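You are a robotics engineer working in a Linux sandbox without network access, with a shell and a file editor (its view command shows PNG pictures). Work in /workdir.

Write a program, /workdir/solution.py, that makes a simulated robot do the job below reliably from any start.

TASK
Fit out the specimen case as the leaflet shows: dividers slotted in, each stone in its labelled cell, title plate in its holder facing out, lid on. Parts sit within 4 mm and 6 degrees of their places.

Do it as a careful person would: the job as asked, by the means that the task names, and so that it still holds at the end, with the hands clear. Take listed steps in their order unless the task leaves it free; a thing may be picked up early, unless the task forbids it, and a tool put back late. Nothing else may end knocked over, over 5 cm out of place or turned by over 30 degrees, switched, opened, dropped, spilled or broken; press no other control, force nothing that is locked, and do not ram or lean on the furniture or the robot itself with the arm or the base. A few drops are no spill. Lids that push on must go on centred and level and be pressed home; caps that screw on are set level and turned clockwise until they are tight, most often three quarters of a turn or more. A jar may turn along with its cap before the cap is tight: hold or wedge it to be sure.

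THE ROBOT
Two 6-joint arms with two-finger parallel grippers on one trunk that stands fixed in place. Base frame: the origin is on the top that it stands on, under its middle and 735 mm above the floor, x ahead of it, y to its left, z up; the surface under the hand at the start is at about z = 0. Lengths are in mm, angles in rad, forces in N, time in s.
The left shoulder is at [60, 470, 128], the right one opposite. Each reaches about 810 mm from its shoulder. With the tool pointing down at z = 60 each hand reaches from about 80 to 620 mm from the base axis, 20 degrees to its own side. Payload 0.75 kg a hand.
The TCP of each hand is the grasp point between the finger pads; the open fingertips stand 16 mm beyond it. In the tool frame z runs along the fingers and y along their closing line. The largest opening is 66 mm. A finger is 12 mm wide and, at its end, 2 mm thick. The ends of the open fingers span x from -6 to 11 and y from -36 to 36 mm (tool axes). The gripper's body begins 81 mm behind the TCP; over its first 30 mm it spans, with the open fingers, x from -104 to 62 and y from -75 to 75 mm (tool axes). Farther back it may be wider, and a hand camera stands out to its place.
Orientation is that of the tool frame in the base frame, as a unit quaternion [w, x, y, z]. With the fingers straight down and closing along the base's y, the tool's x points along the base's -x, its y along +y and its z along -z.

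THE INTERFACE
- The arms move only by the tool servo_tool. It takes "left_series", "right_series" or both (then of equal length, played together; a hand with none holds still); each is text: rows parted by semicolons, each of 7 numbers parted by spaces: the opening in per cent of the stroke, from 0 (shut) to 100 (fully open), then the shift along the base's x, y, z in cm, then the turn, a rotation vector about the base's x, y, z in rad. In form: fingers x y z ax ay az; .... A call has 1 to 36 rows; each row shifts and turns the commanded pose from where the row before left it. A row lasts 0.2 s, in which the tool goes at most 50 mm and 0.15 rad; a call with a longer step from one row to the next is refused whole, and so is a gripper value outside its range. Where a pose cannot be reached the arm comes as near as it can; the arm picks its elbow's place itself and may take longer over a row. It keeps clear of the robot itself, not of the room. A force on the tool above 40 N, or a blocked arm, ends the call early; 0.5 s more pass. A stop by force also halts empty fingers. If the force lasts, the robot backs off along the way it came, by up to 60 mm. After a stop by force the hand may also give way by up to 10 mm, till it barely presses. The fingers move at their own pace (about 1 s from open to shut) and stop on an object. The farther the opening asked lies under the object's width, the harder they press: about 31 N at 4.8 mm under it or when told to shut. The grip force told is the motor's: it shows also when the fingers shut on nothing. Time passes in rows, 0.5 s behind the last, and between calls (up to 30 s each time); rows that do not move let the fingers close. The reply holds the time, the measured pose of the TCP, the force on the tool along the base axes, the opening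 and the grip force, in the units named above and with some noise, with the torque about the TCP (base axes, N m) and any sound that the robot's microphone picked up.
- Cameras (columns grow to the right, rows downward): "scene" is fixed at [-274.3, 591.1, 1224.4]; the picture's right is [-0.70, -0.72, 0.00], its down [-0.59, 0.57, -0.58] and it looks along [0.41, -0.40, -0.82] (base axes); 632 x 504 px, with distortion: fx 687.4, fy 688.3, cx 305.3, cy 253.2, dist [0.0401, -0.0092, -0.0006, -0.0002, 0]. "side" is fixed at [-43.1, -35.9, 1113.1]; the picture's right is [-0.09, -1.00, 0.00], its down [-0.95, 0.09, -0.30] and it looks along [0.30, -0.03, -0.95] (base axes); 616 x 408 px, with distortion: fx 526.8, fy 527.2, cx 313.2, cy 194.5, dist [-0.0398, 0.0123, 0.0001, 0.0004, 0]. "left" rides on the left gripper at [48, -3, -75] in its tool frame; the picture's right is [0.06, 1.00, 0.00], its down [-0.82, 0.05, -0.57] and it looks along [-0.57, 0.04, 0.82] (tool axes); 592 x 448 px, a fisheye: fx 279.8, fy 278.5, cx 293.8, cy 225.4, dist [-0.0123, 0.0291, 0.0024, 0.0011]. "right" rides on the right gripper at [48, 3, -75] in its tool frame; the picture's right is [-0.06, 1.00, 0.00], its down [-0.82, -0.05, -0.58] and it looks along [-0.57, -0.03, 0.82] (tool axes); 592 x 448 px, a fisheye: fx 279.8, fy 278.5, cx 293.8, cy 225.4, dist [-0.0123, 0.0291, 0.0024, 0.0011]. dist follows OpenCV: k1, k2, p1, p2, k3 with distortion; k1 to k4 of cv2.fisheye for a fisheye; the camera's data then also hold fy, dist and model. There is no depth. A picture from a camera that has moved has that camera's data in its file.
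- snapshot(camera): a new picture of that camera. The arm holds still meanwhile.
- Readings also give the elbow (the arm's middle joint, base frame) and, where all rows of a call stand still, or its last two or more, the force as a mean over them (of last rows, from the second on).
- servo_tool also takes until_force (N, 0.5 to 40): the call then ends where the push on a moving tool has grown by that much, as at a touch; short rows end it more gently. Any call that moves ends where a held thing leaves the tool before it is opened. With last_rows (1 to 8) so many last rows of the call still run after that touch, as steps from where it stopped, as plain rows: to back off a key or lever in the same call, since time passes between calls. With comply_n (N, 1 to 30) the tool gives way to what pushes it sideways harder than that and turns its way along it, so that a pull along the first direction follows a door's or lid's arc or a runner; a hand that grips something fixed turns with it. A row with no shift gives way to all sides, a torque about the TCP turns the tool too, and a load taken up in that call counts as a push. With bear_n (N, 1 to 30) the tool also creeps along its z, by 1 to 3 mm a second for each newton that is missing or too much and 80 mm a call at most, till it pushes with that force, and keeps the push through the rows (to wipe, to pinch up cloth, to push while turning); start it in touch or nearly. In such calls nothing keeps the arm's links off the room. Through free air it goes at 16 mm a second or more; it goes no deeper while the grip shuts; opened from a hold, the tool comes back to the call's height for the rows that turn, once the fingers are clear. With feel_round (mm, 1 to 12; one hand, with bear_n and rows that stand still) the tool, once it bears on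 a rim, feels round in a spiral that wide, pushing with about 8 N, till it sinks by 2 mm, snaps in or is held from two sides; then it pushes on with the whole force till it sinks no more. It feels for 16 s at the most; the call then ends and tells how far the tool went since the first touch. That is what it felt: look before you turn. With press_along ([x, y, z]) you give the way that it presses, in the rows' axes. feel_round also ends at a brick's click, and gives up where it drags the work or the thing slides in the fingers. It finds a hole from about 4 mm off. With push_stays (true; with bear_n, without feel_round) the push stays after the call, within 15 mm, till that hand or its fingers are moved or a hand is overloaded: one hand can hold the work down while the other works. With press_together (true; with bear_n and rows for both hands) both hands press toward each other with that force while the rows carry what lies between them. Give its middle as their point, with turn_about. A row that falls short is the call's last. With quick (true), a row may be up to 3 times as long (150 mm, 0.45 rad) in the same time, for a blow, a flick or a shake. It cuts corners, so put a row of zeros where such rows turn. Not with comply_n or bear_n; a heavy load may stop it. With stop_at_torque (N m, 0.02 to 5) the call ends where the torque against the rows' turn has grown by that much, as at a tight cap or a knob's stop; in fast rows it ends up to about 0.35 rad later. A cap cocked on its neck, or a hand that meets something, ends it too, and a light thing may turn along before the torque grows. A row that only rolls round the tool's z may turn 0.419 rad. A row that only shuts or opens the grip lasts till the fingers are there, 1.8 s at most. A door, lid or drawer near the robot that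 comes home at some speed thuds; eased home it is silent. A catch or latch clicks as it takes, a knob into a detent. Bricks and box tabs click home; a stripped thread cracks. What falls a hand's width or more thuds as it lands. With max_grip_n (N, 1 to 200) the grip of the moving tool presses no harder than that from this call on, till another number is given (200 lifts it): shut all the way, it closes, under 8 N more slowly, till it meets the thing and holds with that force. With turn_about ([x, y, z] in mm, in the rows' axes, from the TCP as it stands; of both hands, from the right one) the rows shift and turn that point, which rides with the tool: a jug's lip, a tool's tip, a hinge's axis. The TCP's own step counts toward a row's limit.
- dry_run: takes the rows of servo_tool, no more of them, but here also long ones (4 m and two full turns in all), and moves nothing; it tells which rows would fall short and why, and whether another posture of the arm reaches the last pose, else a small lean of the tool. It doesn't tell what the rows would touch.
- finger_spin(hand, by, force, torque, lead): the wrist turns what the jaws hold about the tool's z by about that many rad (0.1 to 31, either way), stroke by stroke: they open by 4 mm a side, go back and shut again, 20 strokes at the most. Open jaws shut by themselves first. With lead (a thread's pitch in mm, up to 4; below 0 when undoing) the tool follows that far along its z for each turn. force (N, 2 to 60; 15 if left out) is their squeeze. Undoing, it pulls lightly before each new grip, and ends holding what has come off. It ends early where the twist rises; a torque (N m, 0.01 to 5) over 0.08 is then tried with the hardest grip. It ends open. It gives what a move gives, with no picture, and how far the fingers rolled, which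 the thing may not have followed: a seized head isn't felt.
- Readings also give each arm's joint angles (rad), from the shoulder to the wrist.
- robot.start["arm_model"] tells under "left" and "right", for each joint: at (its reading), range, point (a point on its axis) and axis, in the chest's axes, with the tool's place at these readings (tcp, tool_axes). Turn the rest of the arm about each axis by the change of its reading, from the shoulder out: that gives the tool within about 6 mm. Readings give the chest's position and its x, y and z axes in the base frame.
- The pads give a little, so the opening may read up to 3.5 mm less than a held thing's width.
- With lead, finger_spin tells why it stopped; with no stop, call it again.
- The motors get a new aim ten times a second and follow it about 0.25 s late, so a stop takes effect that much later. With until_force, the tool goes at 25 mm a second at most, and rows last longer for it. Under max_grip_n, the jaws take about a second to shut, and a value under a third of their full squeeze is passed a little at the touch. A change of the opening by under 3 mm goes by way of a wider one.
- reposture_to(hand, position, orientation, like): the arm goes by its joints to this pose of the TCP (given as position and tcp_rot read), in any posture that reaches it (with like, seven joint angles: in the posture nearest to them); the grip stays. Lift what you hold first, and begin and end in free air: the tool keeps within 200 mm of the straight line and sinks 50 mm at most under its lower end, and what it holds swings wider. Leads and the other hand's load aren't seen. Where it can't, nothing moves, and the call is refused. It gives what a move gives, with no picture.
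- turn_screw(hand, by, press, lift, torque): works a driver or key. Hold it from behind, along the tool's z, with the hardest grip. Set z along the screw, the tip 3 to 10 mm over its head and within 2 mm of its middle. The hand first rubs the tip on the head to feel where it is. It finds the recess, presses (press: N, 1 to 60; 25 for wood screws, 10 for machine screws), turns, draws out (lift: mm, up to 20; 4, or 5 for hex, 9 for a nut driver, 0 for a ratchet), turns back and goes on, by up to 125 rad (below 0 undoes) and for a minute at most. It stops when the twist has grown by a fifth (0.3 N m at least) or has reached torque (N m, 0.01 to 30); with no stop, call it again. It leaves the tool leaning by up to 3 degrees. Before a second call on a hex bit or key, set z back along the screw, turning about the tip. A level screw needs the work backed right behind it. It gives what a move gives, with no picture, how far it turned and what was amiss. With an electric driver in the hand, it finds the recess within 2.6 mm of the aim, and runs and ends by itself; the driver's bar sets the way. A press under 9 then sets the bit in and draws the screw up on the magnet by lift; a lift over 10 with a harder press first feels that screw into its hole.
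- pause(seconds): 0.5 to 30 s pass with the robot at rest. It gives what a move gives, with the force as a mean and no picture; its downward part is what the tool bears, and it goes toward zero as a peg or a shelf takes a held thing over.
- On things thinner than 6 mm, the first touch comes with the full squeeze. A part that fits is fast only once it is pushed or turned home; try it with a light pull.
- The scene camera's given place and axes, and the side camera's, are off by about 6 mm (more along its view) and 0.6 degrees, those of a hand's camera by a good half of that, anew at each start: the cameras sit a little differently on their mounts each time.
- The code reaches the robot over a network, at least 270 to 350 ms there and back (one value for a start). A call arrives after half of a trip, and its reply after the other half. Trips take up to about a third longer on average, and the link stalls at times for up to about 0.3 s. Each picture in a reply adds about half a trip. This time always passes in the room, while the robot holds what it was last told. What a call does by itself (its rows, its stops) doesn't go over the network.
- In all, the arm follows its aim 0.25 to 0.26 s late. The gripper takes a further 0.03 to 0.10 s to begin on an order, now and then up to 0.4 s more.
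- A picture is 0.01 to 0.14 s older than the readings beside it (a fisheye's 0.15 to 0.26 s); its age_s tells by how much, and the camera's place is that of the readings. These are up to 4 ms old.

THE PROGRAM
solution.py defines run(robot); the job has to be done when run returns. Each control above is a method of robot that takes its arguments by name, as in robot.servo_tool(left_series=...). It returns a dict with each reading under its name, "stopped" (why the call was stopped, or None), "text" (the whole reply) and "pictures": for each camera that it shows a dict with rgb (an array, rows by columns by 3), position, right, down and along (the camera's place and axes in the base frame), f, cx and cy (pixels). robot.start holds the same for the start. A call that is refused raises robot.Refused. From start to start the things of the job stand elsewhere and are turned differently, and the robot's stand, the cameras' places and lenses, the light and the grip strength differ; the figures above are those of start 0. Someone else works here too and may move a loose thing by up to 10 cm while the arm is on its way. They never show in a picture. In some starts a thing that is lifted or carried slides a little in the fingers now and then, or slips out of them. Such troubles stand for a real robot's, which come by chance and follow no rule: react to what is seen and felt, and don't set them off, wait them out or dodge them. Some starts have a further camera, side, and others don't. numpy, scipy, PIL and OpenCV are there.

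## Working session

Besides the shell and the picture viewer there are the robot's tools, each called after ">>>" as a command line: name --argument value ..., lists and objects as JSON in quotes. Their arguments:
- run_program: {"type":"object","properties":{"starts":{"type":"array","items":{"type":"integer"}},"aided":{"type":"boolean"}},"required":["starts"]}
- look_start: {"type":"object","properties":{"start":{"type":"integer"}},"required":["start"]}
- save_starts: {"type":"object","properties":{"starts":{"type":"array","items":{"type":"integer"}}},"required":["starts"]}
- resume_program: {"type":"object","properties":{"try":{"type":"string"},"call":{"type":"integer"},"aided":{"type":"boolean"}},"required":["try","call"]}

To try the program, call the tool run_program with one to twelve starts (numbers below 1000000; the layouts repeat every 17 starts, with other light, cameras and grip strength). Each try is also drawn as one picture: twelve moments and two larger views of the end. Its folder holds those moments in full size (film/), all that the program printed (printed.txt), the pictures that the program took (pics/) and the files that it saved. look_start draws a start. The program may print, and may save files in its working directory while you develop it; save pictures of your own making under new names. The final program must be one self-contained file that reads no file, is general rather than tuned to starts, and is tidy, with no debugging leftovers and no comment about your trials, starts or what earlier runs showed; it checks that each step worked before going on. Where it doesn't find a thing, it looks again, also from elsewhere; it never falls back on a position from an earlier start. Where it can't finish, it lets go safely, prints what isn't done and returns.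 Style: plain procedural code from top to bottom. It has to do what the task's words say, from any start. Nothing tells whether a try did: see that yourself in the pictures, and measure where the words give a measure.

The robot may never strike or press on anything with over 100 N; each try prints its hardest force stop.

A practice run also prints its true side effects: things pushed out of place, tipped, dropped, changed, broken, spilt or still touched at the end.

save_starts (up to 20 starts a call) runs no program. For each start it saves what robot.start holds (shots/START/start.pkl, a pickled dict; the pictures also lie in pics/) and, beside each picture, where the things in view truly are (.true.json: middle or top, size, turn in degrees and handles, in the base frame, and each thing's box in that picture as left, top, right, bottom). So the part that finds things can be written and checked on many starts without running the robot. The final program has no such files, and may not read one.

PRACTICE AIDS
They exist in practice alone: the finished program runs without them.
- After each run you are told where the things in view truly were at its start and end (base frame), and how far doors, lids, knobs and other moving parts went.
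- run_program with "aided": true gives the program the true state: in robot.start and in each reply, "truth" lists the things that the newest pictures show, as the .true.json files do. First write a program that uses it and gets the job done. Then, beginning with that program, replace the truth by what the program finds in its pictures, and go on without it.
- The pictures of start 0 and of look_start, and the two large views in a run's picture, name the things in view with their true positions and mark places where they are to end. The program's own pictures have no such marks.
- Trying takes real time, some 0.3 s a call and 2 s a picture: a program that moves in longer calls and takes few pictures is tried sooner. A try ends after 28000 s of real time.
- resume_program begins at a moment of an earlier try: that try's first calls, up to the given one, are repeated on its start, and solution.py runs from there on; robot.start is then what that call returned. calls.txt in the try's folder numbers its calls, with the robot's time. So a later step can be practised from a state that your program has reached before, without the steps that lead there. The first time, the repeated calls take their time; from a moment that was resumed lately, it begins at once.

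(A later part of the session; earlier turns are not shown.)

```bash
cd /workdir; cat parts/40_pictures.py parts/45_shapes.py parts/50_fit.py
```

```text
# --------------------------------------------------------------------------
# Pictures from the hand cameras
# --------------------------------------------------------------------------

BEST_SIGHT = np.radians(12)     # from the tool's axis: the part of the picture the fingers leave free


def camera_pose(shot, errors=None):
    hand = shot['hand']
    errors = arms[hand]['errors'] if errors is None else errors
    tool = shot['correction'] @ tool_pose(hand, shot['joints'], errors)
    return tool @ to_pose(errors[12:]) @ CAMERA_MOUNT[hand]


def project(shot, points):
    """Pixels of points given in the camera's frame."""
    radius = np.hypot(points[..., 0], points[..., 1]) + 1e-9
    angle = np.minimum(np.arctan2(radius, points[..., 2]), 1.5)
    scale = angle * np.polyval(np.r_[shot['dist'][::-1], 1], angle ** 2) / radius
    return points[..., :2] * scale[..., None] * shot['focal'] + shot['centre']


def sample(image, pixels, interpolation=cv2.INTER_LINEAR):
    pixels = pixels.astype(np.float32)
    return cv2.remap(image, pixels[..., 0], pixels[..., 1], interpolation)


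def photograph(hand):
    picture = session['robot'].snapshot(camera=hand)['pictures'][hand]
    return {'hand': hand, 'joints': arms[hand]['joints'], 'rgb': np.array(picture['rgb']),
            'focal': np.array([picture['f'], picture['fy']]), 'dist': np.array(picture['dist']),
            'centre': np.array([picture['cx'], picture['cy']]), 'correction': np.eye(4),
            'arms': {name: (arm['joints'], arm['width']) for name, arm in arms.items()}}


def cover(mask, shot, points, border):
    """Clear the pixels of a mask that lie within the outline of some points of the room."""
    points = apply(inverse(camera_pose(shot)), points)
    if (ahead := points[:, 2] > 0).any():
        outline = cv2.convexHull(np.int32(project(shot, points[ahead])))
        cv2.fillConvexPoly(mask, outline, 0)
        cv2.polylines(mask, [outline], True, 0, border)


def open_view(shot):
    """Mask of the pixels in which the robot is not in its own way."""
    if 'open' in shot:
        return shot['open']
    mask = shot['open'] = np.zeros(shot['rgb'].shape[:2], np.uint8)
    cv2.circle(mask, np.int32(shot['centre']).tolist(), int(1.1 * shot['focal'][0]), 1, -1)
    cv2.rectangle(mask, (0, 0), (mask.shape[1] - 1, mask.shape[0] - 1), 0, 4)
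    for hand, (joints, width) in shot['arms'].items():
        tool = tool_pose(hand, joints)
        for side in (-1, 1):
            finger = apply(tool, finger_points(width, side))
            for first in range(0, len(finger) - 6, 6):
                cover(mask, shot, finger[first:first + 12], 5)
            carriage = grid((-35, 30), side * (width / 2 + np.array([8, 36])), (-50, -74))
            cover(mask, shot, apply(tool, carriage), 5)
        middles, radii = arm_balls(hand, joints, hand_balls(width))
        count = 12 if hand == shot['hand'] else len(radii)
        depths = apply(inverse(camera_pose(shot)), middles[0])[:, 2]
        for middle, radius, depth in zip(middles[0, -count:], radii[-count:], depths[-count:]):
            if 0 < radius < 2 * depth:
                cover(mask, shot, middle + CORNERS * radius * 0.63, 1)
    return mask


def without(shot, names):
    """The picture with these things painted over."""
    keep = np.ones(shot['rgb'].shape[:2], np.float32)
    for thing in (things[name] for name in names):
        for part in thing['shape']['screens']:
            along = np.eye(3)[part[3:].argmax()] * part[3:].max()
            for share in np.linspace(-7 / 8, 7 / 8, 8):
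                piece = part[:3] + share * along + CORNERS * (part[3:] - 7 / 8 * along)
                cover(keep, shot, apply(thing['pose'], piece), 6)
    fill = (cv2.GaussianBlur(shot['rgb'] * keep[..., None], (0, 0), 10)
            / (cv2.GaussianBlur(keep, (0, 0), 10)[..., None] + 1e-4))
    share = np.minimum(2 * cv2.GaussianBlur(1 - keep, (0, 0), 2), 1)[..., None]
    return shot | {'rgb': np.uint8(shot['rgb'] * (1 - share) + fill * share)}


def plan_points(frame, size, scale):
    """Points in rows (along y) and columns (along x) that tile a rectangle round a frame."""
    x, y = np.meshgrid(*[(np.arange(round(side / scale)) + 0.5) * scale - side / 2 for side in size])
    return apply(frame, np.dstack([x, y, 0 * x]))


def plan_view(shot, frame, size, scale):
    """The picture as it falls on a rectangle in the frame's xy plane, and where it is valid."""
    columns, rows = (round(side / scale) for side in size)
    coarse = 4 if columns % 4 == rows % 4 == 0 and columns > 200 else 1
    pixels = project(shot, plan_points(inverse(camera_pose(shot)) @ frame, size, scale * coarse))
    pixels = cv2.resize(np.float32(pixels), (columns, rows))
    valid = sample(open_view(shot), pixels, cv2.INTER_NEAREST) > 0
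    return sample(shot['rgb'], pixels).astype(np.float32), valid


def behind(eye, points, boxes, shrink):
    """Which points are hidden from the eye by one of the boxes."""
    rays = (points - eye)[:, None] + 1e-9
    half = np.maximum(boxes[:, 3:] - shrink, 0.1)
    one, two = (boxes[:, :3] - half - eye) / rays, (boxes[:, :3] + half - eye) / rays
    enter, leave = np.minimum(one, two).max(axis=-1), np.maximum(one, two).min(axis=-1)
    return ((enter < leave) & (enter < 1) & (leave > 0)).any(axis=1)


def hidden(eye, points, skip=()):
    """Which points of the room a known thing hides from the eye."""
    covered = behind(eye, points, FIXTURES, 0)
    for name, thing in things.items():
        if name not in skip and name not in doubted:
            back = inverse(thing['pose'])
            covered |= behind(apply(back, eye), apply(back, points), thing['shape']['screens'], 0.3)
    return covered


def view_pose(hand, target, bearing, slant, distance):
    """The tool pose whose camera looks at the target along a bearing, slanted from the plumb."""
    sight = shift(*target) @ turn('z', bearing) @ turn('y', -np.asarray(slant))
    return (sight @ shift(z=distance) @ turn('y', BEST_SIGHT) @ POINTING_DOWN
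            @ shift(*-CAMERA_MOUNT[hand][:3, 3]))


def behind_arm(hand, eye, points):
    """Which points an arm hides from the eye."""
    middles, radii = arm_balls(hand, arms[hand]['joints'], hand_balls(arms[hand]['width']))
    rays, middles = (points - eye)[:, None], middles[0] - eye
    along = np.clip((rays * middles).sum(axis=2) / length(rays) ** 2, 0, 1)
    return (length(along[..., None] * rays - middles) < radii + 5).any(axis=1)


def look(hand, points, eye, skip=()):
    """Photograph some points from as near to the wished place as the arm can safely get."""
    points, other = np.atleast_2d(points), OTHER[hand]
    target, busy = points.mean(axis=0), bool(arms[other]['held'])
    arms[hand]['opening'] = 0 if arms[hand]['held'] else FULL_OPENING
    choices = grid(np.radians(range(0, 360, 15)), np.radians(range(-10, 70, 10)))
    tools = np.vstack([view_pose(hand, target, *choices.T, length(eye - target) * factor)
                       for factor in (1, 1.25, 1.6, 2)])
    joints = joints_for(hand, tools)
    reachable = joint_margin(joints) > 0.02
    joints, eyes = joints[reachable], (tools @ CAMERA_MOUNT[hand])[reachable, :3, 3]
    cost = length(eyes - eye) + 8 * np.abs(joints - arms[hand]['joints']).sum(axis=1)
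    views = []
    for index in np.argsort(cost):
        if len(views) < 25 and clearance(hand, joints[index], other_arm=busy)[0] > 24:
            unseen = hidden(eyes[index], points, skip) | (busy & behind_arm(other, eyes[index], points))
            views.append((cost[index] + 400 * unseen.mean(), index))
    for _, index in sorted(views)[:6]:
        if not busy and behind_arm(other, eyes[index], points).any():
            rest(other)
        if not busy or free_path(hand, joints[index]) is not None:
            travel(hand, joints[index])
            return photograph(hand)
    raise Trouble(f'the {hand} camera cannot get a view')


# --------------------------------------------------------------------------
# The shapes of the job's things
# --------------------------------------------------------------------------

def edges(*corners, closed=False, piece=12, ink=False):
    """Pieces (middle, half vector, printed or not) of the line through some corners."""
    corners = np.array(corners, float)
    pieces = []
    for start, end in zip(corners, np.roll(corners, -1, axis=0) if closed else corners[1:]):
        count = max(1, round(length(end - start) / piece))
        pieces += [np.r_[start + (end - start) * (index + 0.5) / count,
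                         (end - start) * 0.42 / count, ink] for index in range(count)]
    return np.array(pieces)


def rectangle(half_x, half_y, z, **options):
    return edges((half_x, half_y, z), (-half_x, half_y, z), (-half_x, -half_y, z),
                 (half_x, -half_y, z), closed=True, **options)


def circle(x, y, z, radius, count=14, **options):
    angles = np.arange(count) * 2 * np.pi / count
    radius /= np.cos(np.pi / count) ** 0.7
    return edges(*np.c_[x + radius * np.cos(angles), y + radius * np.sin(angles), 0 * angles + z],
                 closed=True, piece=99, **options)


def make_shape(boxes, *edge_lists, screens=None):
    boxes = np.reshape(boxes, (-1, 6))
    return {'boxes': boxes, 'screens': boxes if screens is None else np.reshape(screens, (-1, 6)),
            'edges': np.vstack([np.zeros((0, 7)), *edge_lists])}


# The outline of the open fingers as a hand's camera sees it, in the tool frame.
FINGERS = make_shape([(0, 0, -200, 1, 1, 1)], *[line for s in (-1, 1) for line in (
    edges((6.7, 33 * s, 16), (0.2, 33 * s, 16), piece=2.2),
    edges((-1.9, 33 * s, 14), (-6.5, 33 * s, -14), piece=6),
    edges((8.9, 35 * s, 14), (13.2, 45 * s, -8), piece=5))])

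# The case's frame lies on the middle of its card, x away from the plate holder.
CARD_HEIGHT, LINER_HEIGHT, RIM_HEIGHT, PITCH = 19.4, 33.6, 41.6, 62.0
CELLS = grid((PITCH, 0, -PITCH), np.array([1.5, 0.5, -0.5, -1.5]) * PITCH, [0])
RING_OFFSET, RING_RADIUS = -3.1, 18.6
# How much each cell's ring darkens the card in red, green and blue.
RING_INKS = np.array([(6, 8, 4), (3, 4, 9), (7, 4, 6), (1, 1, 1), (3, 6.5, 7), (4, 6, 7),
                      (7, 6, 3), (0, 0.5, 9), (1, 1, 1), (1, 9, 4), (1, 1, 1), (1, 5, 9)])
CASE_WALLS = [wall for s in (-1, 1) for wall in (
    box((96 * s, 102 * s), (-133, 133), (-10, RIM_HEIGHT)),
    box((-102, 102), (127 * s, 133 * s), (-10, RIM_HEIGHT)),
    box((91 * s, 96 * s), (-127, 127), (0, LINER_HEIGHT)),
    box((-96, 96), (122 * s, 127 * s), (0, LINER_HEIGHT)))]
HOLDER_POSTS = [post for s in (-1, 1) for post in (
    box((-109.3, -107.3), (29.5 * s, 39.5 * s), (-8, 17.5)),
    box((-109.3, -102), (36.3 * s, 39.5 * s), (-8, 17.5)))]
RINGS = make_shape(CASE_WALLS, *[circle(*cell, RING_RADIUS, ink=True) for cell in CELLS])
CASE = make_shape(
    CASE_WALLS + [box((-96, 96), (-127, 127), (-10, 0)), box((-109.3, -102), (-39.5, 39.5), (-8, 17.5))],
    *[circle(*cell + (RING_OFFSET, 0, 0), RING_RADIUS, ink=True) for cell in CELLS],
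    rectangle(102, 133, RIM_HEIGHT), rectangle(91, 122, LINER_HEIGHT), rectangle(91, 122, 0, piece=24),
    rectangle(102, 133, -10, piece=24), screens=CASE_WALLS + HOLDER_POSTS)

# The lid's frame lies on the middle of its top.
LID_BARS = [bar for s in (-1, 1) for bar in (box((83.7 * s, 95.5 * s), (-126.3, 126.3), (-8, 0)),
                                             box((-95.5, 95.5), (114.3 * s, 126.3 * s), (-8, 0)))]
KNOB = box((-7, 7), (-7, 7), (0, 21.5))
LID = make_shape([box((-95.5, 95.5), (-126.3, 126.3), (-8, 0)), KNOB],
                 rectangle(95.5, 126.3, 0), rectangle(83.7, 114.3, 0), rectangle(95.5, 126.3, -8, piece=24),
                 circle(0, 0, 21.5, 9.2, count=12), screens=LID_BARS)


def slab(half_length, half_width, half_height, notches=(), notched_edge=1):
    """A strip that stands along x round its middle, notched from its upper or lower edge."""
    x, z = half_length, half_height
    lines = [edges((end, -half_width, level), (end, half_width, level))
             for end in (-x, x) for level in (-z, z)]
    for y in (-half_width, half_width):
        outline = [(x, y, -z), (-x, y, -z), (-x, y, z)]
        for place in notches:
            outline += [(place - 2.2, y, z), (place - 2.2, y, 0), (place + 2.2, y, 0), (place + 2.2, y, z)]
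        lines.append(edges(*np.array(outline + [(x, y, z)]) * (1, 1, notched_edge), closed=True, piece=10))
    return make_shape([(0, 0, 0, x, half_width, z)], *lines)


LONG_DIVIDER = slab(126.5, 2, 13, (-PITCH, 0, PITCH))
SHORT_DIVIDER = slab(95.5, 2, 13, (-PITCH / 2, PITCH / 2), -1)
PLATE = slab(35, 1.5, 15.5)

MAT_BORDER = [bar for s in (-1, 1) for bar in (box((151.7 * s, 159.5 * s), (-440, 440), (-MAT_TOP, 0)),
                                               box((-159.5, 159.5), (428 * s, 440 * s), (-MAT_TOP, 0)))]
MAT = make_shape([box((-159.5, 159.5), (-440, 440), (-MAT_TOP, 0))], rectangle(159.5, 440, 0, piece=24),
                 rectangle(151.7, 428, 0, piece=24), screens=MAT_BORDER)
# The shelf beyond the mat's far right corner, in the frame of the mat.
SHELF = make_shape([box((294, 420), (-462, -900), (-MAT_TOP, 135))])
# The leaflet's frame lies on the middle of its lower edge; it leans back along x.
LEAFLET = make_shape(
    [box((0.46 * z, 190), (-213, 213), (z, z + 20)) for z in range(0, 280, 20)],
    edges((129, 210.7, 276), (0, 210.7, 1), (0, -210.7, 1), (129, -210.7, 276), piece=16),
    screens=[box((0.47 * z + 24, 150), (-205, 205), (z, z + 40)) for z in range(0, 240, 40)])


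# --------------------------------------------------------------------------
# Fitting a thing's edges to pictures
# --------------------------------------------------------------------------

def trace(shot, shape, pose, spread, skip):
    """Search across each visible edge piece of a shape for edges in the picture.

    Gives, for each piece, the offsets (pixels) and weights of the edges found, and how a
    small change of the pose, in units of spread, moves the piece across itself.
    """
    camera = camera_pose(shot)
    to_camera, eye = inverse(camera) @ pose, camera[:3, 3]
    pieces = shape['edges']
    spots = pieces[:, None, :3] + np.linspace(-1, 1, 7)[:, None] * pieces[:, None, 3:6]
    pixels = project(shot, apply(to_camera, spots))
    tangent = pixels[:, -1] - pixels[:, 0]
    seen = sample(open_view(shot), pixels, cv2.INTER_NEAREST).all(axis=1) & (length(tangent) > 2)
    for end in (0, -1):
        seen[seen] = ~(hidden(eye, apply(pose, spots[seen, end]), skip)
                       | behind(apply(inverse(pose), eye), spots[seen, end], shape['screens'], 0.3))
    if not seen.any():
        return None
    pieces, pixels, tangent = pieces[seen], pixels[seen], tangent[seen]
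    normal = tangent[:, ::-1] * [1, -1] / length(tangent)[:, None]
    moved = [project(shot, apply(to_camera @ to_pose(nudge), pieces[:, :3]))
             for nudge in np.diag(spread) / 100]
    rates = ((np.array(moved) - pixels[:, 3]) * normal).sum(axis=2).T * 100

    reach = int(np.clip(2.5 * np.percentile(length(rates), 90), 3, 45)) + 4
    offsets = np.arange(-reach, reach + 0.1, 0.5)
    band = (pixels[:, :, None] + normal[:, None, None] * offsets[:, None]).reshape(-1, len(offsets), 2)
    colours = sample(shot['rgb'].astype(np.float32), band, cv2.INTER_CUBIC)
    colours = colours.reshape(len(pieces), 7, -1, 3).mean(axis=1)
    smooth = cv2.GaussianBlur(colours, (7, 1), 1.1)
    level = cv2.blur(colours.mean(axis=2), (17, 1)) + 12
    step = length(np.roll(smooth, 1, axis=1) - np.roll(smooth, -1, axis=1))
    before, after = np.roll(smooth, 5, axis=1), np.roll(smooth, -5, axis=1)
    line = np.maximum(length(before + after - 2 * smooth) - length(before - after), 0) / 2
    ink = pieces[:, 6:] > 0
    strength = np.where(ink, length(before + after - 2 * smooth), step) / level
    low, high = np.roll(strength, 1, axis=1), np.roll(strength, -1, axis=1)
    peak = (strength > low) & (strength >= high) & (np.abs(offsets) < reach - 2.5)
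    peak &= sample(open_view(shot), band[3::7], cv2.INTER_NEAREST) > 0
    place = offsets + 0.25 * (low - high) / np.minimum(low + high - 2 * strength, -1e-6)
    contrast = np.where(ink, line / level, strength) * peak
    best = np.argsort(-contrast, axis=1)[:, :8]
    contrast = np.take_along_axis(contrast, best, axis=1)
    return {'points': pieces[:, :3], 'pixels': pixels[:, 3], 'normal': normal, 'rates': rates,
            'offsets': np.take_along_axis(place * peak, best, axis=1),
            'weights': contrast ** 2 / (contrast ** 2 + 0.06 ** 2)}


def agreement(offsets, weights, predicted, blur):
    """How well each piece lies on a picture edge, and that edge's offset."""
    match = weights * np.exp(-0.5 * np.minimum((offsets - predicted[..., None]) / blur, 9) ** 2)
    nearest = match.argmax(axis=-1)[..., None]
    return (np.take_along_axis(match, nearest, axis=-1)[..., 0],
            np.take_along_axis(np.broadcast_to(offsets, match.shape), nearest, axis=-1)[..., 0])


def best_change(rates, offsets, weights, done, tries):
    """The change of pose, in units of its spread, that lays the most pieces on edges."""
    guesses = np.zeros((1, 6))
    if tries:
        places = np.arange(-50, 50.1, 0.5)
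        table = agreement(offsets[:, None], weights[:, None], places, 1.5)[0]
        table -= cv2.blur(table, (41, 1))
        random = np.random.default_rng(0)
        for scatter in (1.0, 0.3):
            guesses = np.repeat(guesses, tries // len(guesses), axis=0)
            guesses = guesses + scatter * random.normal(size=guesses.shape)
            columns = np.clip(np.rint(guesses @ rates.T * 2).astype(int) + 100, 0, 200)
            score = table[np.arange(len(rates)), columns].sum(axis=1)
            guesses = guesses[np.argsort(-score)[:16]]
        guesses = np.vstack([guesses, np.zeros(6)])
    for blur in (2, 1.5, 1.2, 1, 0.8, 0.8, 0.8) if tries else (1, 0.8, 0.7, 0.6, 0.6):
        match, target = agreement(offsets, weights, guesses @ rates.T, blur)
        normal = np.einsum('gn,ni,nj->gij', match / blur ** 2, rates, rates) + np.eye(6)
        pull = (match * target / blur ** 2) @ rates - done
        guesses = np.linalg.solve(normal, pull[..., None])[..., 0]
    score = agreement(offsets, weights, guesses @ rates.T, 0.8)[0].sum(axis=1)
    return guesses[np.argmax(score - 0.5 * length(guesses + done) ** 2)]


def fit(shape, pose, shots, spread, skip=(), tries=2400):
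    """Lay a shape on the pictures, starting from a pose that is off by about spread.

    The spread is in the shape's axes (3 in mm, 3 in degrees). Gives the pose and a quality
    (0 to 1) that is high if the pictures confirm many edges, in every part of the shape.
    """
    spread = np.r_[spread[:3], np.radians(spread[3:])] + 1e-4
    done = np.zeros(6)
    for scale, tries in ((1, tries), (0.3, tries // 4), (0.05, 0)):
        traces = [found for shot in shots
                  if (found := trace(shot, shape, pose, spread * scale, skip))]
        if not traces:
            return pose, 0.0
        points, rates, offsets, weights = (np.vstack([found[key] for found in traces])
                                           for key in ('points', 'rates', 'offsets', 'weights'))
        scale = scale if tries else 1
        rates = rates if tries else rates / 0.05
        change = best_change(rates, offsets, weights, done * scale, tries)
        pose = pose @ to_pose(change * scale * spread)
        done += change * scale
    match = agreement(offsets, weights, rates @ change, 0.9)[0]
    part = (3 * points[:, 0] / (np.abs(shape['edges'][:, 0]).max() + 0.1) + 3).astype(int)
    shares = (np.bincount(part, match) + 6 * match.mean()) / (np.bincount(part) + 6)
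    return pose, (2 * match.mean() + shares.min()) / 3 * match.sum() / (match.sum() + 3)
```

```bash
cd /workdir; cat parts/70_search.py parts/75_stones.py
```

```text
# --------------------------------------------------------------------------
# Searching for things by their outlines
# --------------------------------------------------------------------------

TABLE_MIDDLE, TABLE_SIZE = (380, 0), (768, 1344)


def nearness(shot, points):
    """The weight of a picture for some points: the more squarely it looks down on them, the more."""
    rays = camera_pose(shot)[:3, 3] - points
    return np.float32(np.maximum(rays[..., 2], 0) / length(rays)) ** 5


def footprint(pose, boxes, points, margin):
    """Which points lie over some boxes, seen from above."""
    corners = np.vstack([part[:3] + (part[3:] + 0.1) * CORNERS for part in boxes])
    outline = cv2.convexHull(np.float32(apply(pose, corners)[:, :2]))[:, 0]
    inside = np.ones(points.shape[:-1], bool)
    for corner, side in zip(outline, np.roll(outline, -1, axis=0) - outline):
        inside[inside] = (points[inside][:, :2] - corner) @ (side[::-1] * [1, -1]) < margin * length(side)
    return inside


def covered(points, names, margin, blocks=()):
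    """Which points lie over one of these things or blocks, or over a foot of the robot."""
    places = [(things[name]['pose'], things[name]['shape']['boxes']) for name in names]
    places += [(np.eye(4), np.array(foot)) for foot in (FIXTURES, *STANDS.values())]
    return np.any([footprint(*place, points, margin) for place in (*places, *blocks)], axis=0)


def plan_edges(shots, frame, size):
    """The edges in a level plane that the pictures agree on, as vectors of twice their angle."""
    points = plan_points(frame, size, 8)
    total, weight = 0, 0.1
    for shot in shots:
        image, valid = plan_view(shot, frame, size, 1.0)
        image = np.log(cv2.GaussianBlur(image, (0, 0), 0.7) + 10)
        dx, dy = (cv2.Sobel(image, -1, order, 1 - order, scale=0.125) for order in (1, 0))
        vectors = cv2.merge([cv2.transform(part, np.ones((1, 3))) for part in (dy * dy - dx * dx, -2 * dx * dy)])
        share = cv2.resize(nearness(shot, points), size) * valid
        vectors *= (share / (cv2.magnitude(*cv2.split(vectors)) + 0.04 ** 2))[..., None]
        total, weight = total + vectors, weight + share
    total = total / weight[..., None]
    return total - cv2.blur(total, (21, 21))


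def search(shape, lie, shots, middle, size, avoid):
    """Likely poses of a shape that lies like this, but is shifted and turned on the table."""
    middles, halves = apply(lie, shape['edges'][:, :3]), shape['edges'][:, 3:6] @ lie[:3, :3].T
    levels, counts = np.unique(middles[:, 2].round(1), return_counts=True)
    level = levels[counts > len(middles) / 10].max()
    top = np.flatnonzero(np.abs(middles[:, 2] - level) < 0.1)
    top = top[::1 + len(top) // 70]
    frame = shift(*middle, level)
    vectors = cv2.GaussianBlur(plan_edges(shots, frame, size), (0, 0), 1.0)
    vectors = cv2.resize(vectors, None, fx=0.5, fy=0.5, interpolation=cv2.INTER_AREA)
    points = plan_points(frame, size, 2)
    vectors[covered(points, avoid, 6)] = 0
    reach = int(length(middles[top, :2]).max() / 2) + 2
    across, diagonal = (np.pad(layer, reach) for layer in cv2.split(vectors))
    rows, columns = vectors.shape[:2]
    directions = (2 * np.arctan2(halves[top, 1], halves[top, 0]) + 1).round(3) % 6.283 - 1
    best, best_angle = np.zeros((2, rows, columns), np.float32)
    for angle in np.arange(-np.pi / 2, np.pi / 2, max(1.6 / reach, 0.015)):
        score = np.zeros((rows, columns), np.float32)
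        steps = np.rint(apply(turn('z', angle), middles[top]) / 2).astype(int) + reach
        for direction in np.unique(directions.round(2)):
            doubled = direction + 2 * angle
            layer = cv2.addWeighted(across, np.cos(doubled), diagonal, np.sin(doubled), 0)
            for x, y, _ in steps[directions.round(2) == direction]:
                score += layer[y:y + rows, x:x + columns]
        best_angle[score > best] = angle
        np.maximum(best, score, out=best)
    poses = []
    for _ in range(12):
        column, row = cv2.minMaxLoc(best)[3]
        poses.append(shift(*points[row, column, :2]) @ turn('z', best_angle[row, column]) @ lie)
        core = np.percentile(middles[top, :2], (15, 85), axis=0).T
        best[footprint(poses[-1] @ inverse(lie), [box(*core, (0, 0))], points, 8)
             & (np.abs(np.sin(best_angle - best_angle[row, column])) < 0.3)] = 0
    return poses


def in_view(shot, points):
    pixels = project(shot, apply(inverse(camera_pose(shot)), points))
    return sample(open_view(shot), pixels[None], cv2.INTER_NEAREST)[0]


def best_views(shots, shape, pose, count):
    """The pictures that show a shape best."""
    points = apply(pose, shape['edges'][::3, :3])
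    return sorted(shots, key=lambda shot: -(
        in_view(shot, points) / length(points - camera_pose(shot)[:3, 3])).sum())[:count]


# --------------------------------------------------------------------------
# Finding the stones and telling them apart
# --------------------------------------------------------------------------

TONE_MIX = np.float32([[1, -1, 0], [0, -1, 1], [1 / 3, 1 / 3, 1 / 3]])
MAT_TINT, WOOD_TINT, CARD_TINT = np.array([(-0.17, 0.03), (0.14, -0.2), (0.01, -0.03)])

# In the order of the cells: length, width and height; redness, blueness and lightness; and how
# much those three vary with the light.
STONES = {
    'amethyst': ((37, 31, 27), (0.42, 0.93, -0.25), (0.08, 0.12, 0.2)),
    'pyrite': ((33, 27, 25), (0.07, -0.66, 0.3), (0.1, 0.35, 0.6)),
    'malachite': ((39, 30, 21), (-0.94, -0.41, -0.18), (0.14, 0.08, 0.2)),
    'quartz crystal': ((41, 24, 20), (-0.02, 0.07, 0.66), (0.05, 0.06, 0.22)),
    'jasper': ((36, 30, 23), (1.05, -0.15, -0.38), (0.14, 0.08, 0.2)),
    'ammonite': ((39, 37, 16), (0.23, -0.25, 0.07), (0.06, 0.07, 0.2)),
    'sodalite': ((36, 31, 25), (-0.36, 0.7, -0.06), (0.09, 0.12, 0.2)),
    'sulphur': ((35, 31, 26), (0.04, -0.96, 0.38), (0.05, 0.16, 0.22)),
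    'obsidian': ((36, 28, 22), (-0.02, 0.11, -0.94), (0.06, 0.07, 0.3)),
    'rose quartz': ((35, 30, 25), (0.18, 0.14, 0.59), (0.07, 0.06, 0.2)),
    'sea urchin': ((38, 36, 22), (-0.04, 0.06, 0.47), (0.05, 0.06, 0.2)),
    'carnelian': ((38, 27, 21), (0.51, -0.86, 0.03), (0.11, 0.12, 0.2))}


def tones(shot, frame, size, scale):
    """A plan view in logarithms of redness, blueness and lightness; the card counts as white."""
    image, valid = plan_view(shot, frame, size, scale)
    return cv2.transform(np.log(image + 8), TONE_MIX) - arms[shot['hand']]['white'], valid


def learn_white(shots, card):
    for hand in HANDS:
        arms[hand]['white'] = np.float32(0)
        views = [tones(shot, card, (120, 180), 3) for shot in shots if shot['hand'] == hand]
        arms[hand]['white'] = np.median(np.vstack([view[valid] for view, valid in views]),
                                        axis=0) * np.float32([1, 1, 0])


def is_ground(view):
    return np.minimum(length(view[..., :2] - MAT_TINT), length(view[..., :2] - WOOD_TINT)) < 0.14


def stone_spots(shots, middle, size, avoid, height=15):
    """Places, best first, where something of a stone's size stands out from the table or the mat."""
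    frame = shift(*middle, height)
    points = plan_points(frame, size, 4)
    free = ~covered(points, avoid, 5)
    angles = np.arange(12) * np.pi / 6
    steps = np.rint(np.c_[np.cos(angles), np.sin(angles)] * 7).astype(int)
    total, weight = 0, 0.1
    for shot in shots:
        view, valid = tones(shot, frame, size, 2)
        view = cv2.resize(view, points.shape[1::-1], interpolation=cv2.INTER_AREA)
        view = cv2.GaussianBlur(view, (0, 0), 0.9)
        share = nearness(shot, points)
        valid = valid[::2, ::2] & free & (share > 0.02)
        valid[valid] = ~hidden(camera_pose(shot)[:3, 3], points[valid], set(things) - set(avoid))
        valid = cv2.erode(np.uint8(valid), np.ones((3, 3))) > 0
        known = np.array([np.roll(valid, step, (0, 1)) for step in steps])
        ground = np.array([np.roll(is_ground(view), step, (0, 1)) for step in steps]) & known
        contrasts = [length((view - np.roll(view, step, (0, 1))) * np.float32([1, 1, 0.5])) for step in steps]
        contrast = np.sort(np.where(known, contrasts, 9), axis=0)[1]
        share *= valid & (known.sum(axis=0) > 6)
        total = total + share * contrast / (contrast + 0.15) * np.minimum(ground.sum(axis=0) / 6, 1)
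        weight = weight + share
    score = cv2.GaussianBlur(total / weight, (0, 0), 1.3)
    spots = []
    while score.max() > 0.17 and len(spots) < 50:
        spots.append(points[np.unravel_index(score.argmax(), score.shape)])
        score[length(points - spots[-1]) < 30] = 0
    return spots


def best_ring(scores):
    """For each ray (row), the step (column) at which a smooth closed line gains the most."""
    rays, steps = scores.shape
    bend = 0.035 * np.subtract.outer(np.arange(steps), np.arange(steps)) ** 2
    total, sources = np.zeros(steps), []
    for row in np.tile(scores, (2, 1)):
        sources.append((total - bend).argmax(axis=1))
        total = (total - bend).max(axis=1) + row
    line = [total.argmax()]
    for source in sources[:0:-1]:
        line.append(source[line[-1]])
    return np.roll(line[::-1][rays // 2:rays // 2 + rays], rays // 2)


def stone_outline(shot, middle):
    """Trace the stone that lies about here: its middle, its widths, its colours; or None."""
    angles, radii = np.arange(48) * np.pi / 24, np.arange(0, 32, 0.5)
    rays = np.c_[np.cos(angles), np.sin(angles)]
    for _ in range(3):
        view, valid = tones(shot, shift(*middle), (66, 66), 0.5)
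        pixels = 65.5 + 2 * rays[:, None] * radii[:, None]
        polar, valid = sample(cv2.GaussianBlur(view, (0, 0), 1.2), pixels), sample(np.uint8(valid), pixels, 0) > 0
        if valid[:, :40].mean() < 0.97:
            return None
        ground = polar[:, -10:].mean(axis=1)
        change = polar - ground[:, None]
        unlike = (length(change[..., :2]) / 0.12) ** 2 + (change[..., 2] / np.where(change[..., 2] > 0, 0.2, 0.45)) ** 2
        unlike = cv2.blur(np.float32(unlike / (unlike + 1)), (7, 1))
        edge = length(np.gradient(polar, axis=1) * [1, 1, 0.6]) ** 2
        edge = edge / (edge + 0.025 ** 2)
        scores = edge + np.roll(unlike, 4, axis=1) - np.roll(unlike, -5, axis=1)
        line = 14 + best_ring(scores[:, 14:54])
        hull = cv2.convexHull(np.float32(rays * radii[line, None]))
        moments = cv2.moments(hull)
        offset = np.array([moments['m10'], moments['m01'], 0]) / moments['m00']
        middle = middle + offset
        if length(offset) < 1.5:
            break
    inside = polar[(radii < 0.8 * radii[line, None]) & (radii > 2)]
    on_wood = ground[:, 0] - ground[:, 1] > 0.07
    return {'middle': middle, 'widths': np.ptp(hull[:, 0] @ rays[:24].T, axis=0),
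            'near': nearness(shot, middle), 'eye': camera_pose(shot)[:3, 3],
            'closed': np.sort(scores[np.arange(48), line])[:32].mean(),
            'tone': np.median(inside, axis=0) - (0, 0, np.median(ground[:, 2] - 0.3 * on_wood))}


def outline_in_case(name, shot):
    """Find a stone that lies in the case by its colour: its middle and its widths; or None."""
    size, tone, variation = STONES[name]
    frame, eye = things['case']['pose'] @ shift(z=0.7 * size[2]), camera_pose(shot)[:3, 3]
    view, valid = tones(shot, frame, (180, 240), 2)
    points = plan_points(frame, (180, 240), 2)
    on_card = eye + (points[valid] - eye) * (eye[2] - CARD_HEIGHT - 1) / (eye[2] - frame[2, 3])
    valid[valid] = ~hidden(eye, on_card, STONES)
    for other in STONES:
        if 'seat' in things.get(other, {}):
            valid &= length(points - things[other]['pose'][:3, 3]) > 26
    valid = cv2.erode(np.float32(valid), np.ones((3, 3)))
    if valid.sum() < 100:
        return None
    view = cv2.GaussianBlur(view, (0, 0), 0.7)
    view[..., 2] -= np.percentile(view[valid > 0, 2], 60) - 0.35
    stony = np.exp(-0.5 * length((view - tone) / np.add(variation, (0, 0, 0.3))) ** 2)
    bare = np.exp(-0.5 * length((view[..., :2] - CARD_TINT) / (0.035, 0.06)) ** 2)
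    likeness = valid * stony / (stony + bare + 0.01)
    score = cv2.GaussianBlur(likeness, (0, 0), 3.5) / cv2.GaussianBlur(valid, (0, 0), 3.5).clip(0.8)
    score += 0.2 * (length((points - things[name]['pose'][:3, 3])[..., :2]) < 22)
    print('   in case', name, score.max().round(2))
    if score.max() < 0.55:
        return None
    near = length(points - points[np.unravel_index(score.argmax(), score.shape)]) < 23
    weights, angles = likeness[near] ** 2, np.arange(24) * np.pi / 24
    long_axis = np.linalg.eigh(np.cov(points[near, :2].T, aweights=weights))[1][:, 1]
    angles -= np.arctan2(long_axis[1], long_axis[0])
    return {'middle': np.average(points[near], axis=0, weights=weights), 'eye': eye,
            'widths': np.hypot(size[0] * np.cos(angles), size[1] * np.sin(angles))}


def mismatch(name, outline):
    """How unlike a traced outline is to the named stone."""
    size, tone, variation = STONES[name]
    blur = 2.0 + 6 * (1 - outline['near'])
    misses = np.r_[(outline['tone'] - tone) / variation,
                   (outline['widths'].max() - size[0]) / (1.5 * blur),
                   (outline['widths'].min() - size[1]) / blur]
    return (3 * np.log1p(misses ** 2 / 5).sum() + np.log(np.divide(variation, (0.07, 0.1, 0.2))).sum() / 2
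            + 12 * max(1.1 - outline['closed'], 0))


def support_height(points):
    return np.select([footprint(things[name]['pose'], things[name]['shape']['boxes'], points, 0)
                      for name in ('case', 'mat')], [CARD_HEIGHT, MAT_TOP], 0)


def note_stone(name, outline):
    """Enter a stone among the things; its frame's y runs the way in which it is narrowest."""
    widths, height = outline['widths'], STONES[name][0][2]
    narrowest = widths.argmin()
    widths = np.roll(widths, -narrowest)
    middle, eye = outline['middle'], outline['eye']
    level = support_height(middle + grid((-7, 0, 7), (-7, 0, 7), [0])).mean() + height / 2
    middle = eye + (middle - eye) * (level - eye[2]) / (middle[2] - eye[2])
    shape = make_shape([(0, 0, 0, widths[12] / 2 - 1, widths[0] / 2 - 1, height / 2)])
    things[name] = {'shape': shape, 'widths': widths,
                    'pose': shift(*middle) @ turn('z', narrowest * np.pi / 24 - np.pi / 2)}
    doubted.discard(name)


def stone_costs(names, seen):
    """The mismatch of each name with a stone's outlines; the clearer views count for more."""
    return np.average([[mismatch(name, outline) for name in names] for outline in seen], axis=0,
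                      weights=[outline['near'] / length(outline['eye'] - outline['middle']) ** 3
                               for outline in seen])


def find_stones(names, shots, middle=TABLE_MIDDLE, size=TABLE_SIZE):
    """Share out the names among the stones that the pictures show and that have none yet."""
    avoid = [name for name in things if name not in (*names, *doubted, 'mat')]
    sightings = []
    for spot in stone_spots(shots, middle, size, avoid):
        views = [shot for shot in sorted(shots, key=lambda shot: -nearness(shot, spot))[:8]
                 if nearness(shot, spot) > 0.1
                 and not hidden(camera_pose(shot)[:3, 3], spot[None], names)[0]]
        seen = list(itertools.islice(filter(None, (stone_outline(shot, spot) for shot in views)), 3))
        if not seen or any(length(seen[0]['middle'] - other[0]['middle']) < 18 for other in sightings):
            continue
        best, second = np.sort(stone_costs(STONES, seen))[:2]
        if best < 9 and (best > 4 or second < best + 4 or seen[0]['near'] < 0.5):
            spot = seen[0]['middle']
            with contextlib.suppress(Trouble):
                shot = look(nearest_hand(spot), spot, spot + (0, 0, 200), names)
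                seen = [*filter(None, [stone_outline(shot, spot)]), *seen]
        if best < 9:
            sightings.append(seen)
    costs = np.full((len(names), len(sightings) + len(names)), 8.0)
    for column, seen in enumerate(sightings):
        costs[:, column] = stone_costs(names, seen)
    for row, column in zip(*linear_sum_assignment(costs)):
        if column < len(sightings):
            note_stone(names[row], sightings[column][0])
            print('   %s %.1f next %.1f/%.1f' % (names[row], costs[row, column], np.sort(np.delete(costs[row], column))[0], np.sort(np.delete(costs[:, column], row), axis=0)[:1].sum()), things[names[row]]['pose'][:3, 3].round())
```

```bash
cd /workdir; cp -r parts parts_016; cat parts/60_calibrate.py; cat dev/mock.py; cat dev/rl.py
```

```text
# --------------------------------------------------------------------------
# Finding the case's card, and learning the arms' errors from its rings
# --------------------------------------------------------------------------

def search_rings(shot, frame, size, angles):
    """Score and pose of the best match of the card's twelve rings round a frame."""
    image, valid = plan_view(shot, frame, size, 1.0)
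    image = np.log(cv2.GaussianBlur(image, (0, 0), 0.7) + 10)
    ink = cv2.morphologyEx(image, cv2.MORPH_BLACKHAT, np.ones((5, 5)))
    ink *= (valid / np.maximum(1, ink.max(axis=2) / 0.2))[..., None]
    ink = cv2.resize(ink, None, fx=0.5, fy=0.5, interpolation=cv2.INTER_AREA)
    rows, columns = ink.shape[:2]
    away = np.hypot(*np.mgrid[-14:15, -14:15]) * 2
    margin, best = 75, (0.0, frame)
    for scale in np.arange(0.88, 1.14, 0.04):
        ring = np.exp(-0.5 * ((away - RING_RADIUS * scale) / 1.5) ** 2)
        disc = 1.0 * (away < (RING_RADIUS + 5) * scale)
        rings = np.maximum(cv2.filter2D(ink, -1, ring / ring.sum() - disc / disc.sum()), 1e-6)
        likeness = (rings / length(rings)[..., None]) @ (RING_INKS.T / length(RING_INKS))
        maps = np.float32(np.sqrt(length(rings))[..., None] * np.exp(15 * (likeness - 1)))
        maps = cv2.blur(cv2.dilate(maps, np.ones((3, 3))), (3, 3))
        maps = [np.pad(layer, margin) for layer in cv2.split(maps)]
        for angle in angles:
            steps = np.rint(apply(turn('z', angle), CELLS) * scale / 2).astype(int) + margin
            total = sum(layer[y:y + rows, x:x + columns] for layer, (x, y, _) in zip(maps, steps))
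            _, score, _, (column, row) = cv2.minMaxLoc(total)
            if score > best[0]:
                pose = frame @ shift(2 * column + 1 - size[0] / 2, 2 * row + 1 - size[1] / 2)
                eye = camera_pose(shot)[:3, 3]
                pose[:3, 3] = eye + (pose[:3, 3] - eye) / scale
                best = score, pose @ turn('z', angle)
    return best


def sighting(shot, shape, pose, spread):
    """A shape's pose before the camera, and the weights that go with that measurement; or None."""
    pose, quality = fit(shape, pose, [shot], spread, skip=things)
    if quality < 0.48:
        return None
    found = trace(shot, shape, pose, np.full(6, 1e-4), things)
    good = agreement(found['offsets'], found['weights'], np.zeros(len(found['rates'])), 0.6)[0] > 0.4
    view = inverse(camera_pose(shot)) @ pose
    points = apply(view, found['points'][good])
    moved = np.array([project(shot, apply(to_pose(nudge), points)) for nudge in np.eye(6) * 1e-4])
    rates = ((moved - project(shot, points)) * found['normal'][good]).sum(axis=2) * 1e4
    unsteady = np.repeat([0.25, 0.0008], 3) * (0.3 if shape is FINGERS else 1)
    variance = 0.2 * inverse(rates @ rates.T + 1e-6 * np.eye(6)) + np.diag(unsteady ** 2)
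    return {'shot': shot, 'shape': shape, 'view': view,
            'weights': np.linalg.cholesky(inverse(variance)).T}


def sight_rings(shot, card):
    pose = search_rings(shot, card, (320, 380), np.radians(np.arange(-9, 10, 3)))[1]
    return sighting(shot, RINGS, pose, (3, 3, 5, 3, 3, 1.5))


def sight_fingers(shots):
    """The open fingers, which stay put in one hand's pictures, tell how its camera is mounted."""
    blend = np.uint8(np.percentile([shot['rgb'] for shot in shots], 70, axis=0))
    shot = shots[0] | {'rgb': blend, 'open': np.ones(blend.shape[:2], np.uint8)}
    return sighting(shot, FINGERS, tool_pose(shot['hand'], shot['joints']), (3, 3, 4, 0.3, 0.3, 0.3))


def solve_errors(sightings, card):
    """The arms' errors and the card's pose that explain the sightings, and those which fit."""
    def unpack(unknowns):
        errors = {hand: unknowns[18 * index:18 * index + 18] * ERROR_SIZE
                  for index, hand in enumerate(HANDS)}
        return errors, card @ shift(*unknowns[36:38] * 30) @ turn('z', unknowns[38] * 0.1)

    def misses(unknowns):
        errors, pose = unpack(unknowns)
        rows = []
        for seen in sightings:
            shot, own = seen['shot'], errors[seen['shot']['hand']]
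            place = pose if seen['shape'] is RINGS else tool_pose(shot['hand'], shot['joints'], own)
            miss = inverse(seen['view'] @ inverse(place) @ camera_pose(shot, own))
            rows.append(seen['weights'] @ np.r_[miss[:3, 3], cv2.Rodrigues(miss[:3, :3])[0][:, 0]])
        return np.array(rows)

    def softened(unknowns, scale):
        rows = misses(unknowns)
        size = length(rows)[:, None] / scale + 1e-6
        return np.r_[(rows * np.sqrt(np.log1p(size ** 2)) / size).ravel(), unknowns]

    unknowns = np.zeros(39)
    for scale in (100, 20, 5):
        unknowns = least_squares(softened, unknowns, args=[scale], max_nfev=6).x
    fits = (length(misses(unknowns)) < 6) & (np.abs(unknowns[:36]).max() < 5)
    return *unpack(unknowns), list(itertools.compress(sightings, fits))


def varied_views(hand, card, count):
    """Joint angles, as unlike each other as can be, from which the card is in view."""
    choices = grid(np.radians(range(0, 360, 15)), np.radians(range(-10, 45, 10)))
    target = card[:3, 3] + (0, 25 * SIDE[hand], 0)
    joints = joints_for(hand, np.vstack([view_pose(hand, target, *choices.T, distance)
                                         for distance in (200, 270)]))
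    joints = joints[joint_margin(joints) > 0.08]
    joints = joints[clearance(hand, joints, floor=MAT_TOP + 30, other_arm=False) > 45]
    chosen = [arms[hand]['joints']]
    for _ in range(min(count, len(joints))):
        apart = length((joints[:, None] - np.array(chosen)) * [2, 2, 1.5, 1.5, 1.5, 0.5])
        chosen.append(joints[apart.min(axis=1).argmax()])
    return sorted(chosen[1:], key=lambda angles: angles[5])


# Places for the camera in a look over the table: x, distance from the middle, bearing inward.
SURVEY = ((340, 40, -90), (260, 320, -90), (100, 80, 0), (100, 240, 0), (500, 320, -60),
          (460, 360, 0), (380, 200, 90), (260, 560, 90), (420, 560, 90), (620, 480, 150))


def survey(hand, height):
    rest(OTHER[hand])
    arms[hand]['opening'] = FULL_OPENING
    shots = []
    for x, y, bearing in SURVEY:
        eye = x, y * SIDE[hand], height
        joints = joints_for(hand, view_pose(hand, eye, -np.radians(bearing) * SIDE[hand], 0.1, 0))
        if joint_margin(joints) > 0 and clearance(hand, joints, other_arm=False)[0] > 20:
            travel(hand, joints)
            shots.append(photograph(hand))
    return shots


def find_card(shots):
    """The card's rough pose, and the pictures that look down on its part of the table."""
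    table = shift(400, 0, CARD_HEIGHT)
    points = plan_points(table, (300, 400), 10)
    facing = sorted(shots, key=lambda shot: -nearness(shot, points)[
        plan_view(shot, table, (300, 400), 10)[1]].sum())[:4]
    card = max((search_rings(shot, table, (600, 700), np.radians(range(-180, 180, 4)))
                for shot in facing), key=lambda found: found[0])[1]
    card[2, 3] = CARD_HEIGHT
    return card, facing


def learn_errors(shots, card):
    """Learn the arms' errors from pictures of the card. Gives the card's pose, if all adds up."""
    sightings = [sight_rings(shot, card) for shot in shots]
    sightings += [sight_fingers([shot for shot in shots if shot['hand'] == hand]) for hand in HANDS]
    sightings = list(filter(None, sightings))
    errors, card, fitting = solve_errors(sightings, card)
    kinds = [(seen['shot']['hand'], seen['shape'] is RINGS) for seen in fitting]
    print('   calibration', len(sightings), [kinds.count((hand, rings)) for hand in HANDS for rings in (True, False)])
    if len(sightings) - len(fitting) > 2 or any(
            kinds.count((hand, True)) < 5 or (hand, False) not in kinds for hand in HANDS):
        return None
    for hand in HANDS:
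        arms[hand]['errors'] = errors[hand]
    return card


def calibrate():
    """Look over the table and view the card from all sides. Gives both sets of pictures, and the card."""
    for height in (320, 300, 340):
        shots = [shot for hand in HANDS for shot in survey(hand, height)]
        card, card_shots = find_card(shots)
        for hand in HANDS:
            rest(OTHER[hand])
            for joints in varied_views(hand, card, 8):
                travel(hand, joints)
                card_shots.append(photograph(hand))
        if (card := learn_errors(card_shots, card)) is not None:
            for shot in shots + card_shots:
                shot.pop('open', None)
            return shots, card_shots[4:], card
    raise Trouble('the rings on the card of the case were not seen well enough')
"""ideal arms, perfect perception: exercises planning and travel"""
from rl import *
import sys,io,contextlib,traceback
N=dict(calls=0,rows=0,pics=0);LOOKS=[];NOTE=[]
def m_follow(hand,path,boost=1,**o):
    a=arms[hand];a['joints']=a['aimed']=np.array(path[-1]);N['calls']+=1+len(path)//33;N['rows']+=len(path)+3
    g=base_gap(hand,np.array(path),hand_balls(a['opening'] or a['width'])).min()
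    if g<15: NOTE.append('base %.0f'%g)
    if not a['held']: a['width']=a['opening']
    if a['held']: things[a['held']]['pose']=tool_pose(hand)@a['in_hand']
def m_open(hand,o):
    a=arms[hand];a['opening']=min(o,66);N['calls']+=1;n=CUR[1];a['width']=a['opening'] if o else float(grip_widths(n,inverse(things[n]['pose'])@tool_pose(hand)))-.7
    if not o: NOTE.append('%s%s'%(hand[0],np.round(np.r_[(inverse(things[n]['pose'])@tool_pose(hand)@[3,0,16,1])[0],np.degrees(np.arccos(-tool_pose(hand)[2,2]))]).astype(int)))
lib.title_turn=lambda s:np.eye(4)
def m_photo(hand):
    N['pics']+=1;s=dict(BASE[hand]);s['joints']=arms[hand]['joints'];s['arms']={n:(a['joints'],a['width']) for n,a in arms.items()};return s
def m_fit(shape,pose,shots,spread,skip=(),tries=0):
    t=trace(shots[0],shape,pose,np.full(6,1e-4),skip);n=0 if t is None else len(t['points'])
    LOOKS.append(('%s:%d'%([k for k,v in (('C',CASE),('L',LID),('P',PLATE),('D',shape)) if v is shape or len(v['edges'])==len(shape['edges'])][0],n)));return pose,.8
def m_outline(shot,m,*a,**k):
    o=dict(closed=1.5,middle=m,eye=camera_pose(shot)[:3,3],near=.9,widths=np.hypot(STONES[CUR[1]][0][0]*np.cos(np.arange(24)*np.pi/24-heading(things[CUR[1]]['pose'])),STONES[CUR[1]][0][1]*np.sin(np.arange(24)*np.pi/24-heading(things[CUR[1]]['pose']))),tone=np.array(STONES[CUR[1]][1]));return o
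def m_seat(name,shot):
    things[name]['seat']=seat(name);things[name]['pose']=in_case(seat(name))
CUR=[0,None]
lib.follow,lib.set_opening,lib.photograph,lib.fit,lib.stone_outline,lib.check_seat=m_follow,m_open,m_photo,m_fit,m_outline,m_seat
L=load(runs(7)[0]);BASE={h:getshot(L,i) for h,i in (('left',0),('right',8))}
def layout(k):
    if k in (0,1,2,4,5,7,8):
        T,A=pickle.load(open(runs(7)[k]+'/things.pkl','rb'));things.clear();things.update(T);arms.update(A);doubted.clear()
    else: at(load(rundir(11 if k==10 else 12,k)),'explored')
    for n in things:
        if n in SHAPES: things[n]['shape']=SHAPES[n]
    rests.clear();failed_grasps.clear()
    for n in filter(is_known,STRIPS): note_rest(n)
    for h in HANDS: arms[h]['aimed']=arms[h]['joints']
def play(jobs=JOBS,verbose=False):
    for k in N: N[k]=0
    t=time.time()
    for name in jobs:
        if name not in things: print('  missing',name);continue
        CUR[:]=0,name;o=io.StringIO();LOOKS.clear();NOTE.clear();c=N['calls']
        with contextlib.redirect_stdout(o): ok=put_in_place(name)
        bad=[l for l in o.getvalue().splitlines() if not l.startswith(' ')]
        if verbose or bad or not ok or any(int(l[2:])<14 for l in LOOKS) or any('base' in n for n in NOTE): print('  %-21s'%name,ok,N['calls']-c,*LOOKS,*NOTE,*dict.fromkeys(bad))
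        if not ok:
            for a in arms.values(): a['held']=None
            m_seat(name,0)
    print('  ',N,round(time.time()-t),flush=True)
if __name__=='__main__':
  for k in sys.argv[1:]:
    print('layout',k);layout(int(k));play(verbose=len(sys.argv)<3)
"""offline access to a run's log"""
import pickle,glob,os,copy,time,json,numpy as np,cv2,u,lib
from lib import *
np.set_printoptions(suppress=True,linewidth=220,precision=2)
def rundir(r,s=None): return sorted(glob.glob(f'/workdir/runs/{r:03d}_start{"*" if s is None else s}'))[0]
def runs(*rs): return [d for r in rs for d in sorted(glob.glob(f'/workdir/runs/{r:03d}_start*'),key=lambda d:int(d.split('start')[-1]))]
def load(d): 
    L=pickle.load(open(d+'/log.pkl','rb'));L['dir']=d;L['files']=sorted((f for f in glob.glob(d+'/pics/*t.png') if not os.path.basename(f).startswith('000_')),key=lambda f:int(os.path.basename(f).split('_')[0]));assert len(L['files'])>=len(L['shots']);return L
def restore(st):
    st=copy.deepcopy(st)
    for k,v in (('arms',arms),('things',things),('session',session)): v.clear();v.update(st[k])
    doubted.clear();doubted.update(st.get('doubted',()));rests[:]=st.get('rests',[]);failed_grasps[:]=st.get('failed',[])
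def getshot(L,i):
    s=dict(L['shots'][i][0]);s.pop('open',None);s.setdefault('correction',np.eye(4));s['rgb']=cv2.imread(L['files'][i])[...,::-1].copy();return s
def shot_at(L,call): return [i for i,(s,_) in enumerate(L['shots']) if s['call']==call][0]
def at(L,name): restore([m for m in L['marks'] if m[0]==name][0][2])
def draw(shot,items,k=1,gam=.7):
    im=(255*(shot['rgb']/255.)**gam).astype(np.uint8)
    if k!=1: im=cv2.resize(im,None,fx=k,fy=k,interpolation=cv2.INTER_CUBIC)
    cam=camera_pose(shot)
    for shape,pose,col in items:
        e=shape['edges'];ok=~behind(apply(inverse(pose),cam[:3,3]),e[:,:3],shape['screens'],.3)
        for a,b in zip(*[(project(shot,apply(inverse(cam)@pose,e[ok,:3]+s*e[ok,3:6]*.7))+.5)*k-.5 for s in (-1,1)]):
            cv2.line(im,np.int32(a*16).tolist(),np.int32(b*16).tolist(),col,1,cv2.LINE_AA,4)
    return im
def rel(a,b): return gap(np.eye(4),inverse(a)@b)*[1,1,1,57.3,57.3,57.3]
def vec(T): return rel(np.eye(4),T)
def readings(L,c):
    take_readings(L['calls'][c-1][2])
```

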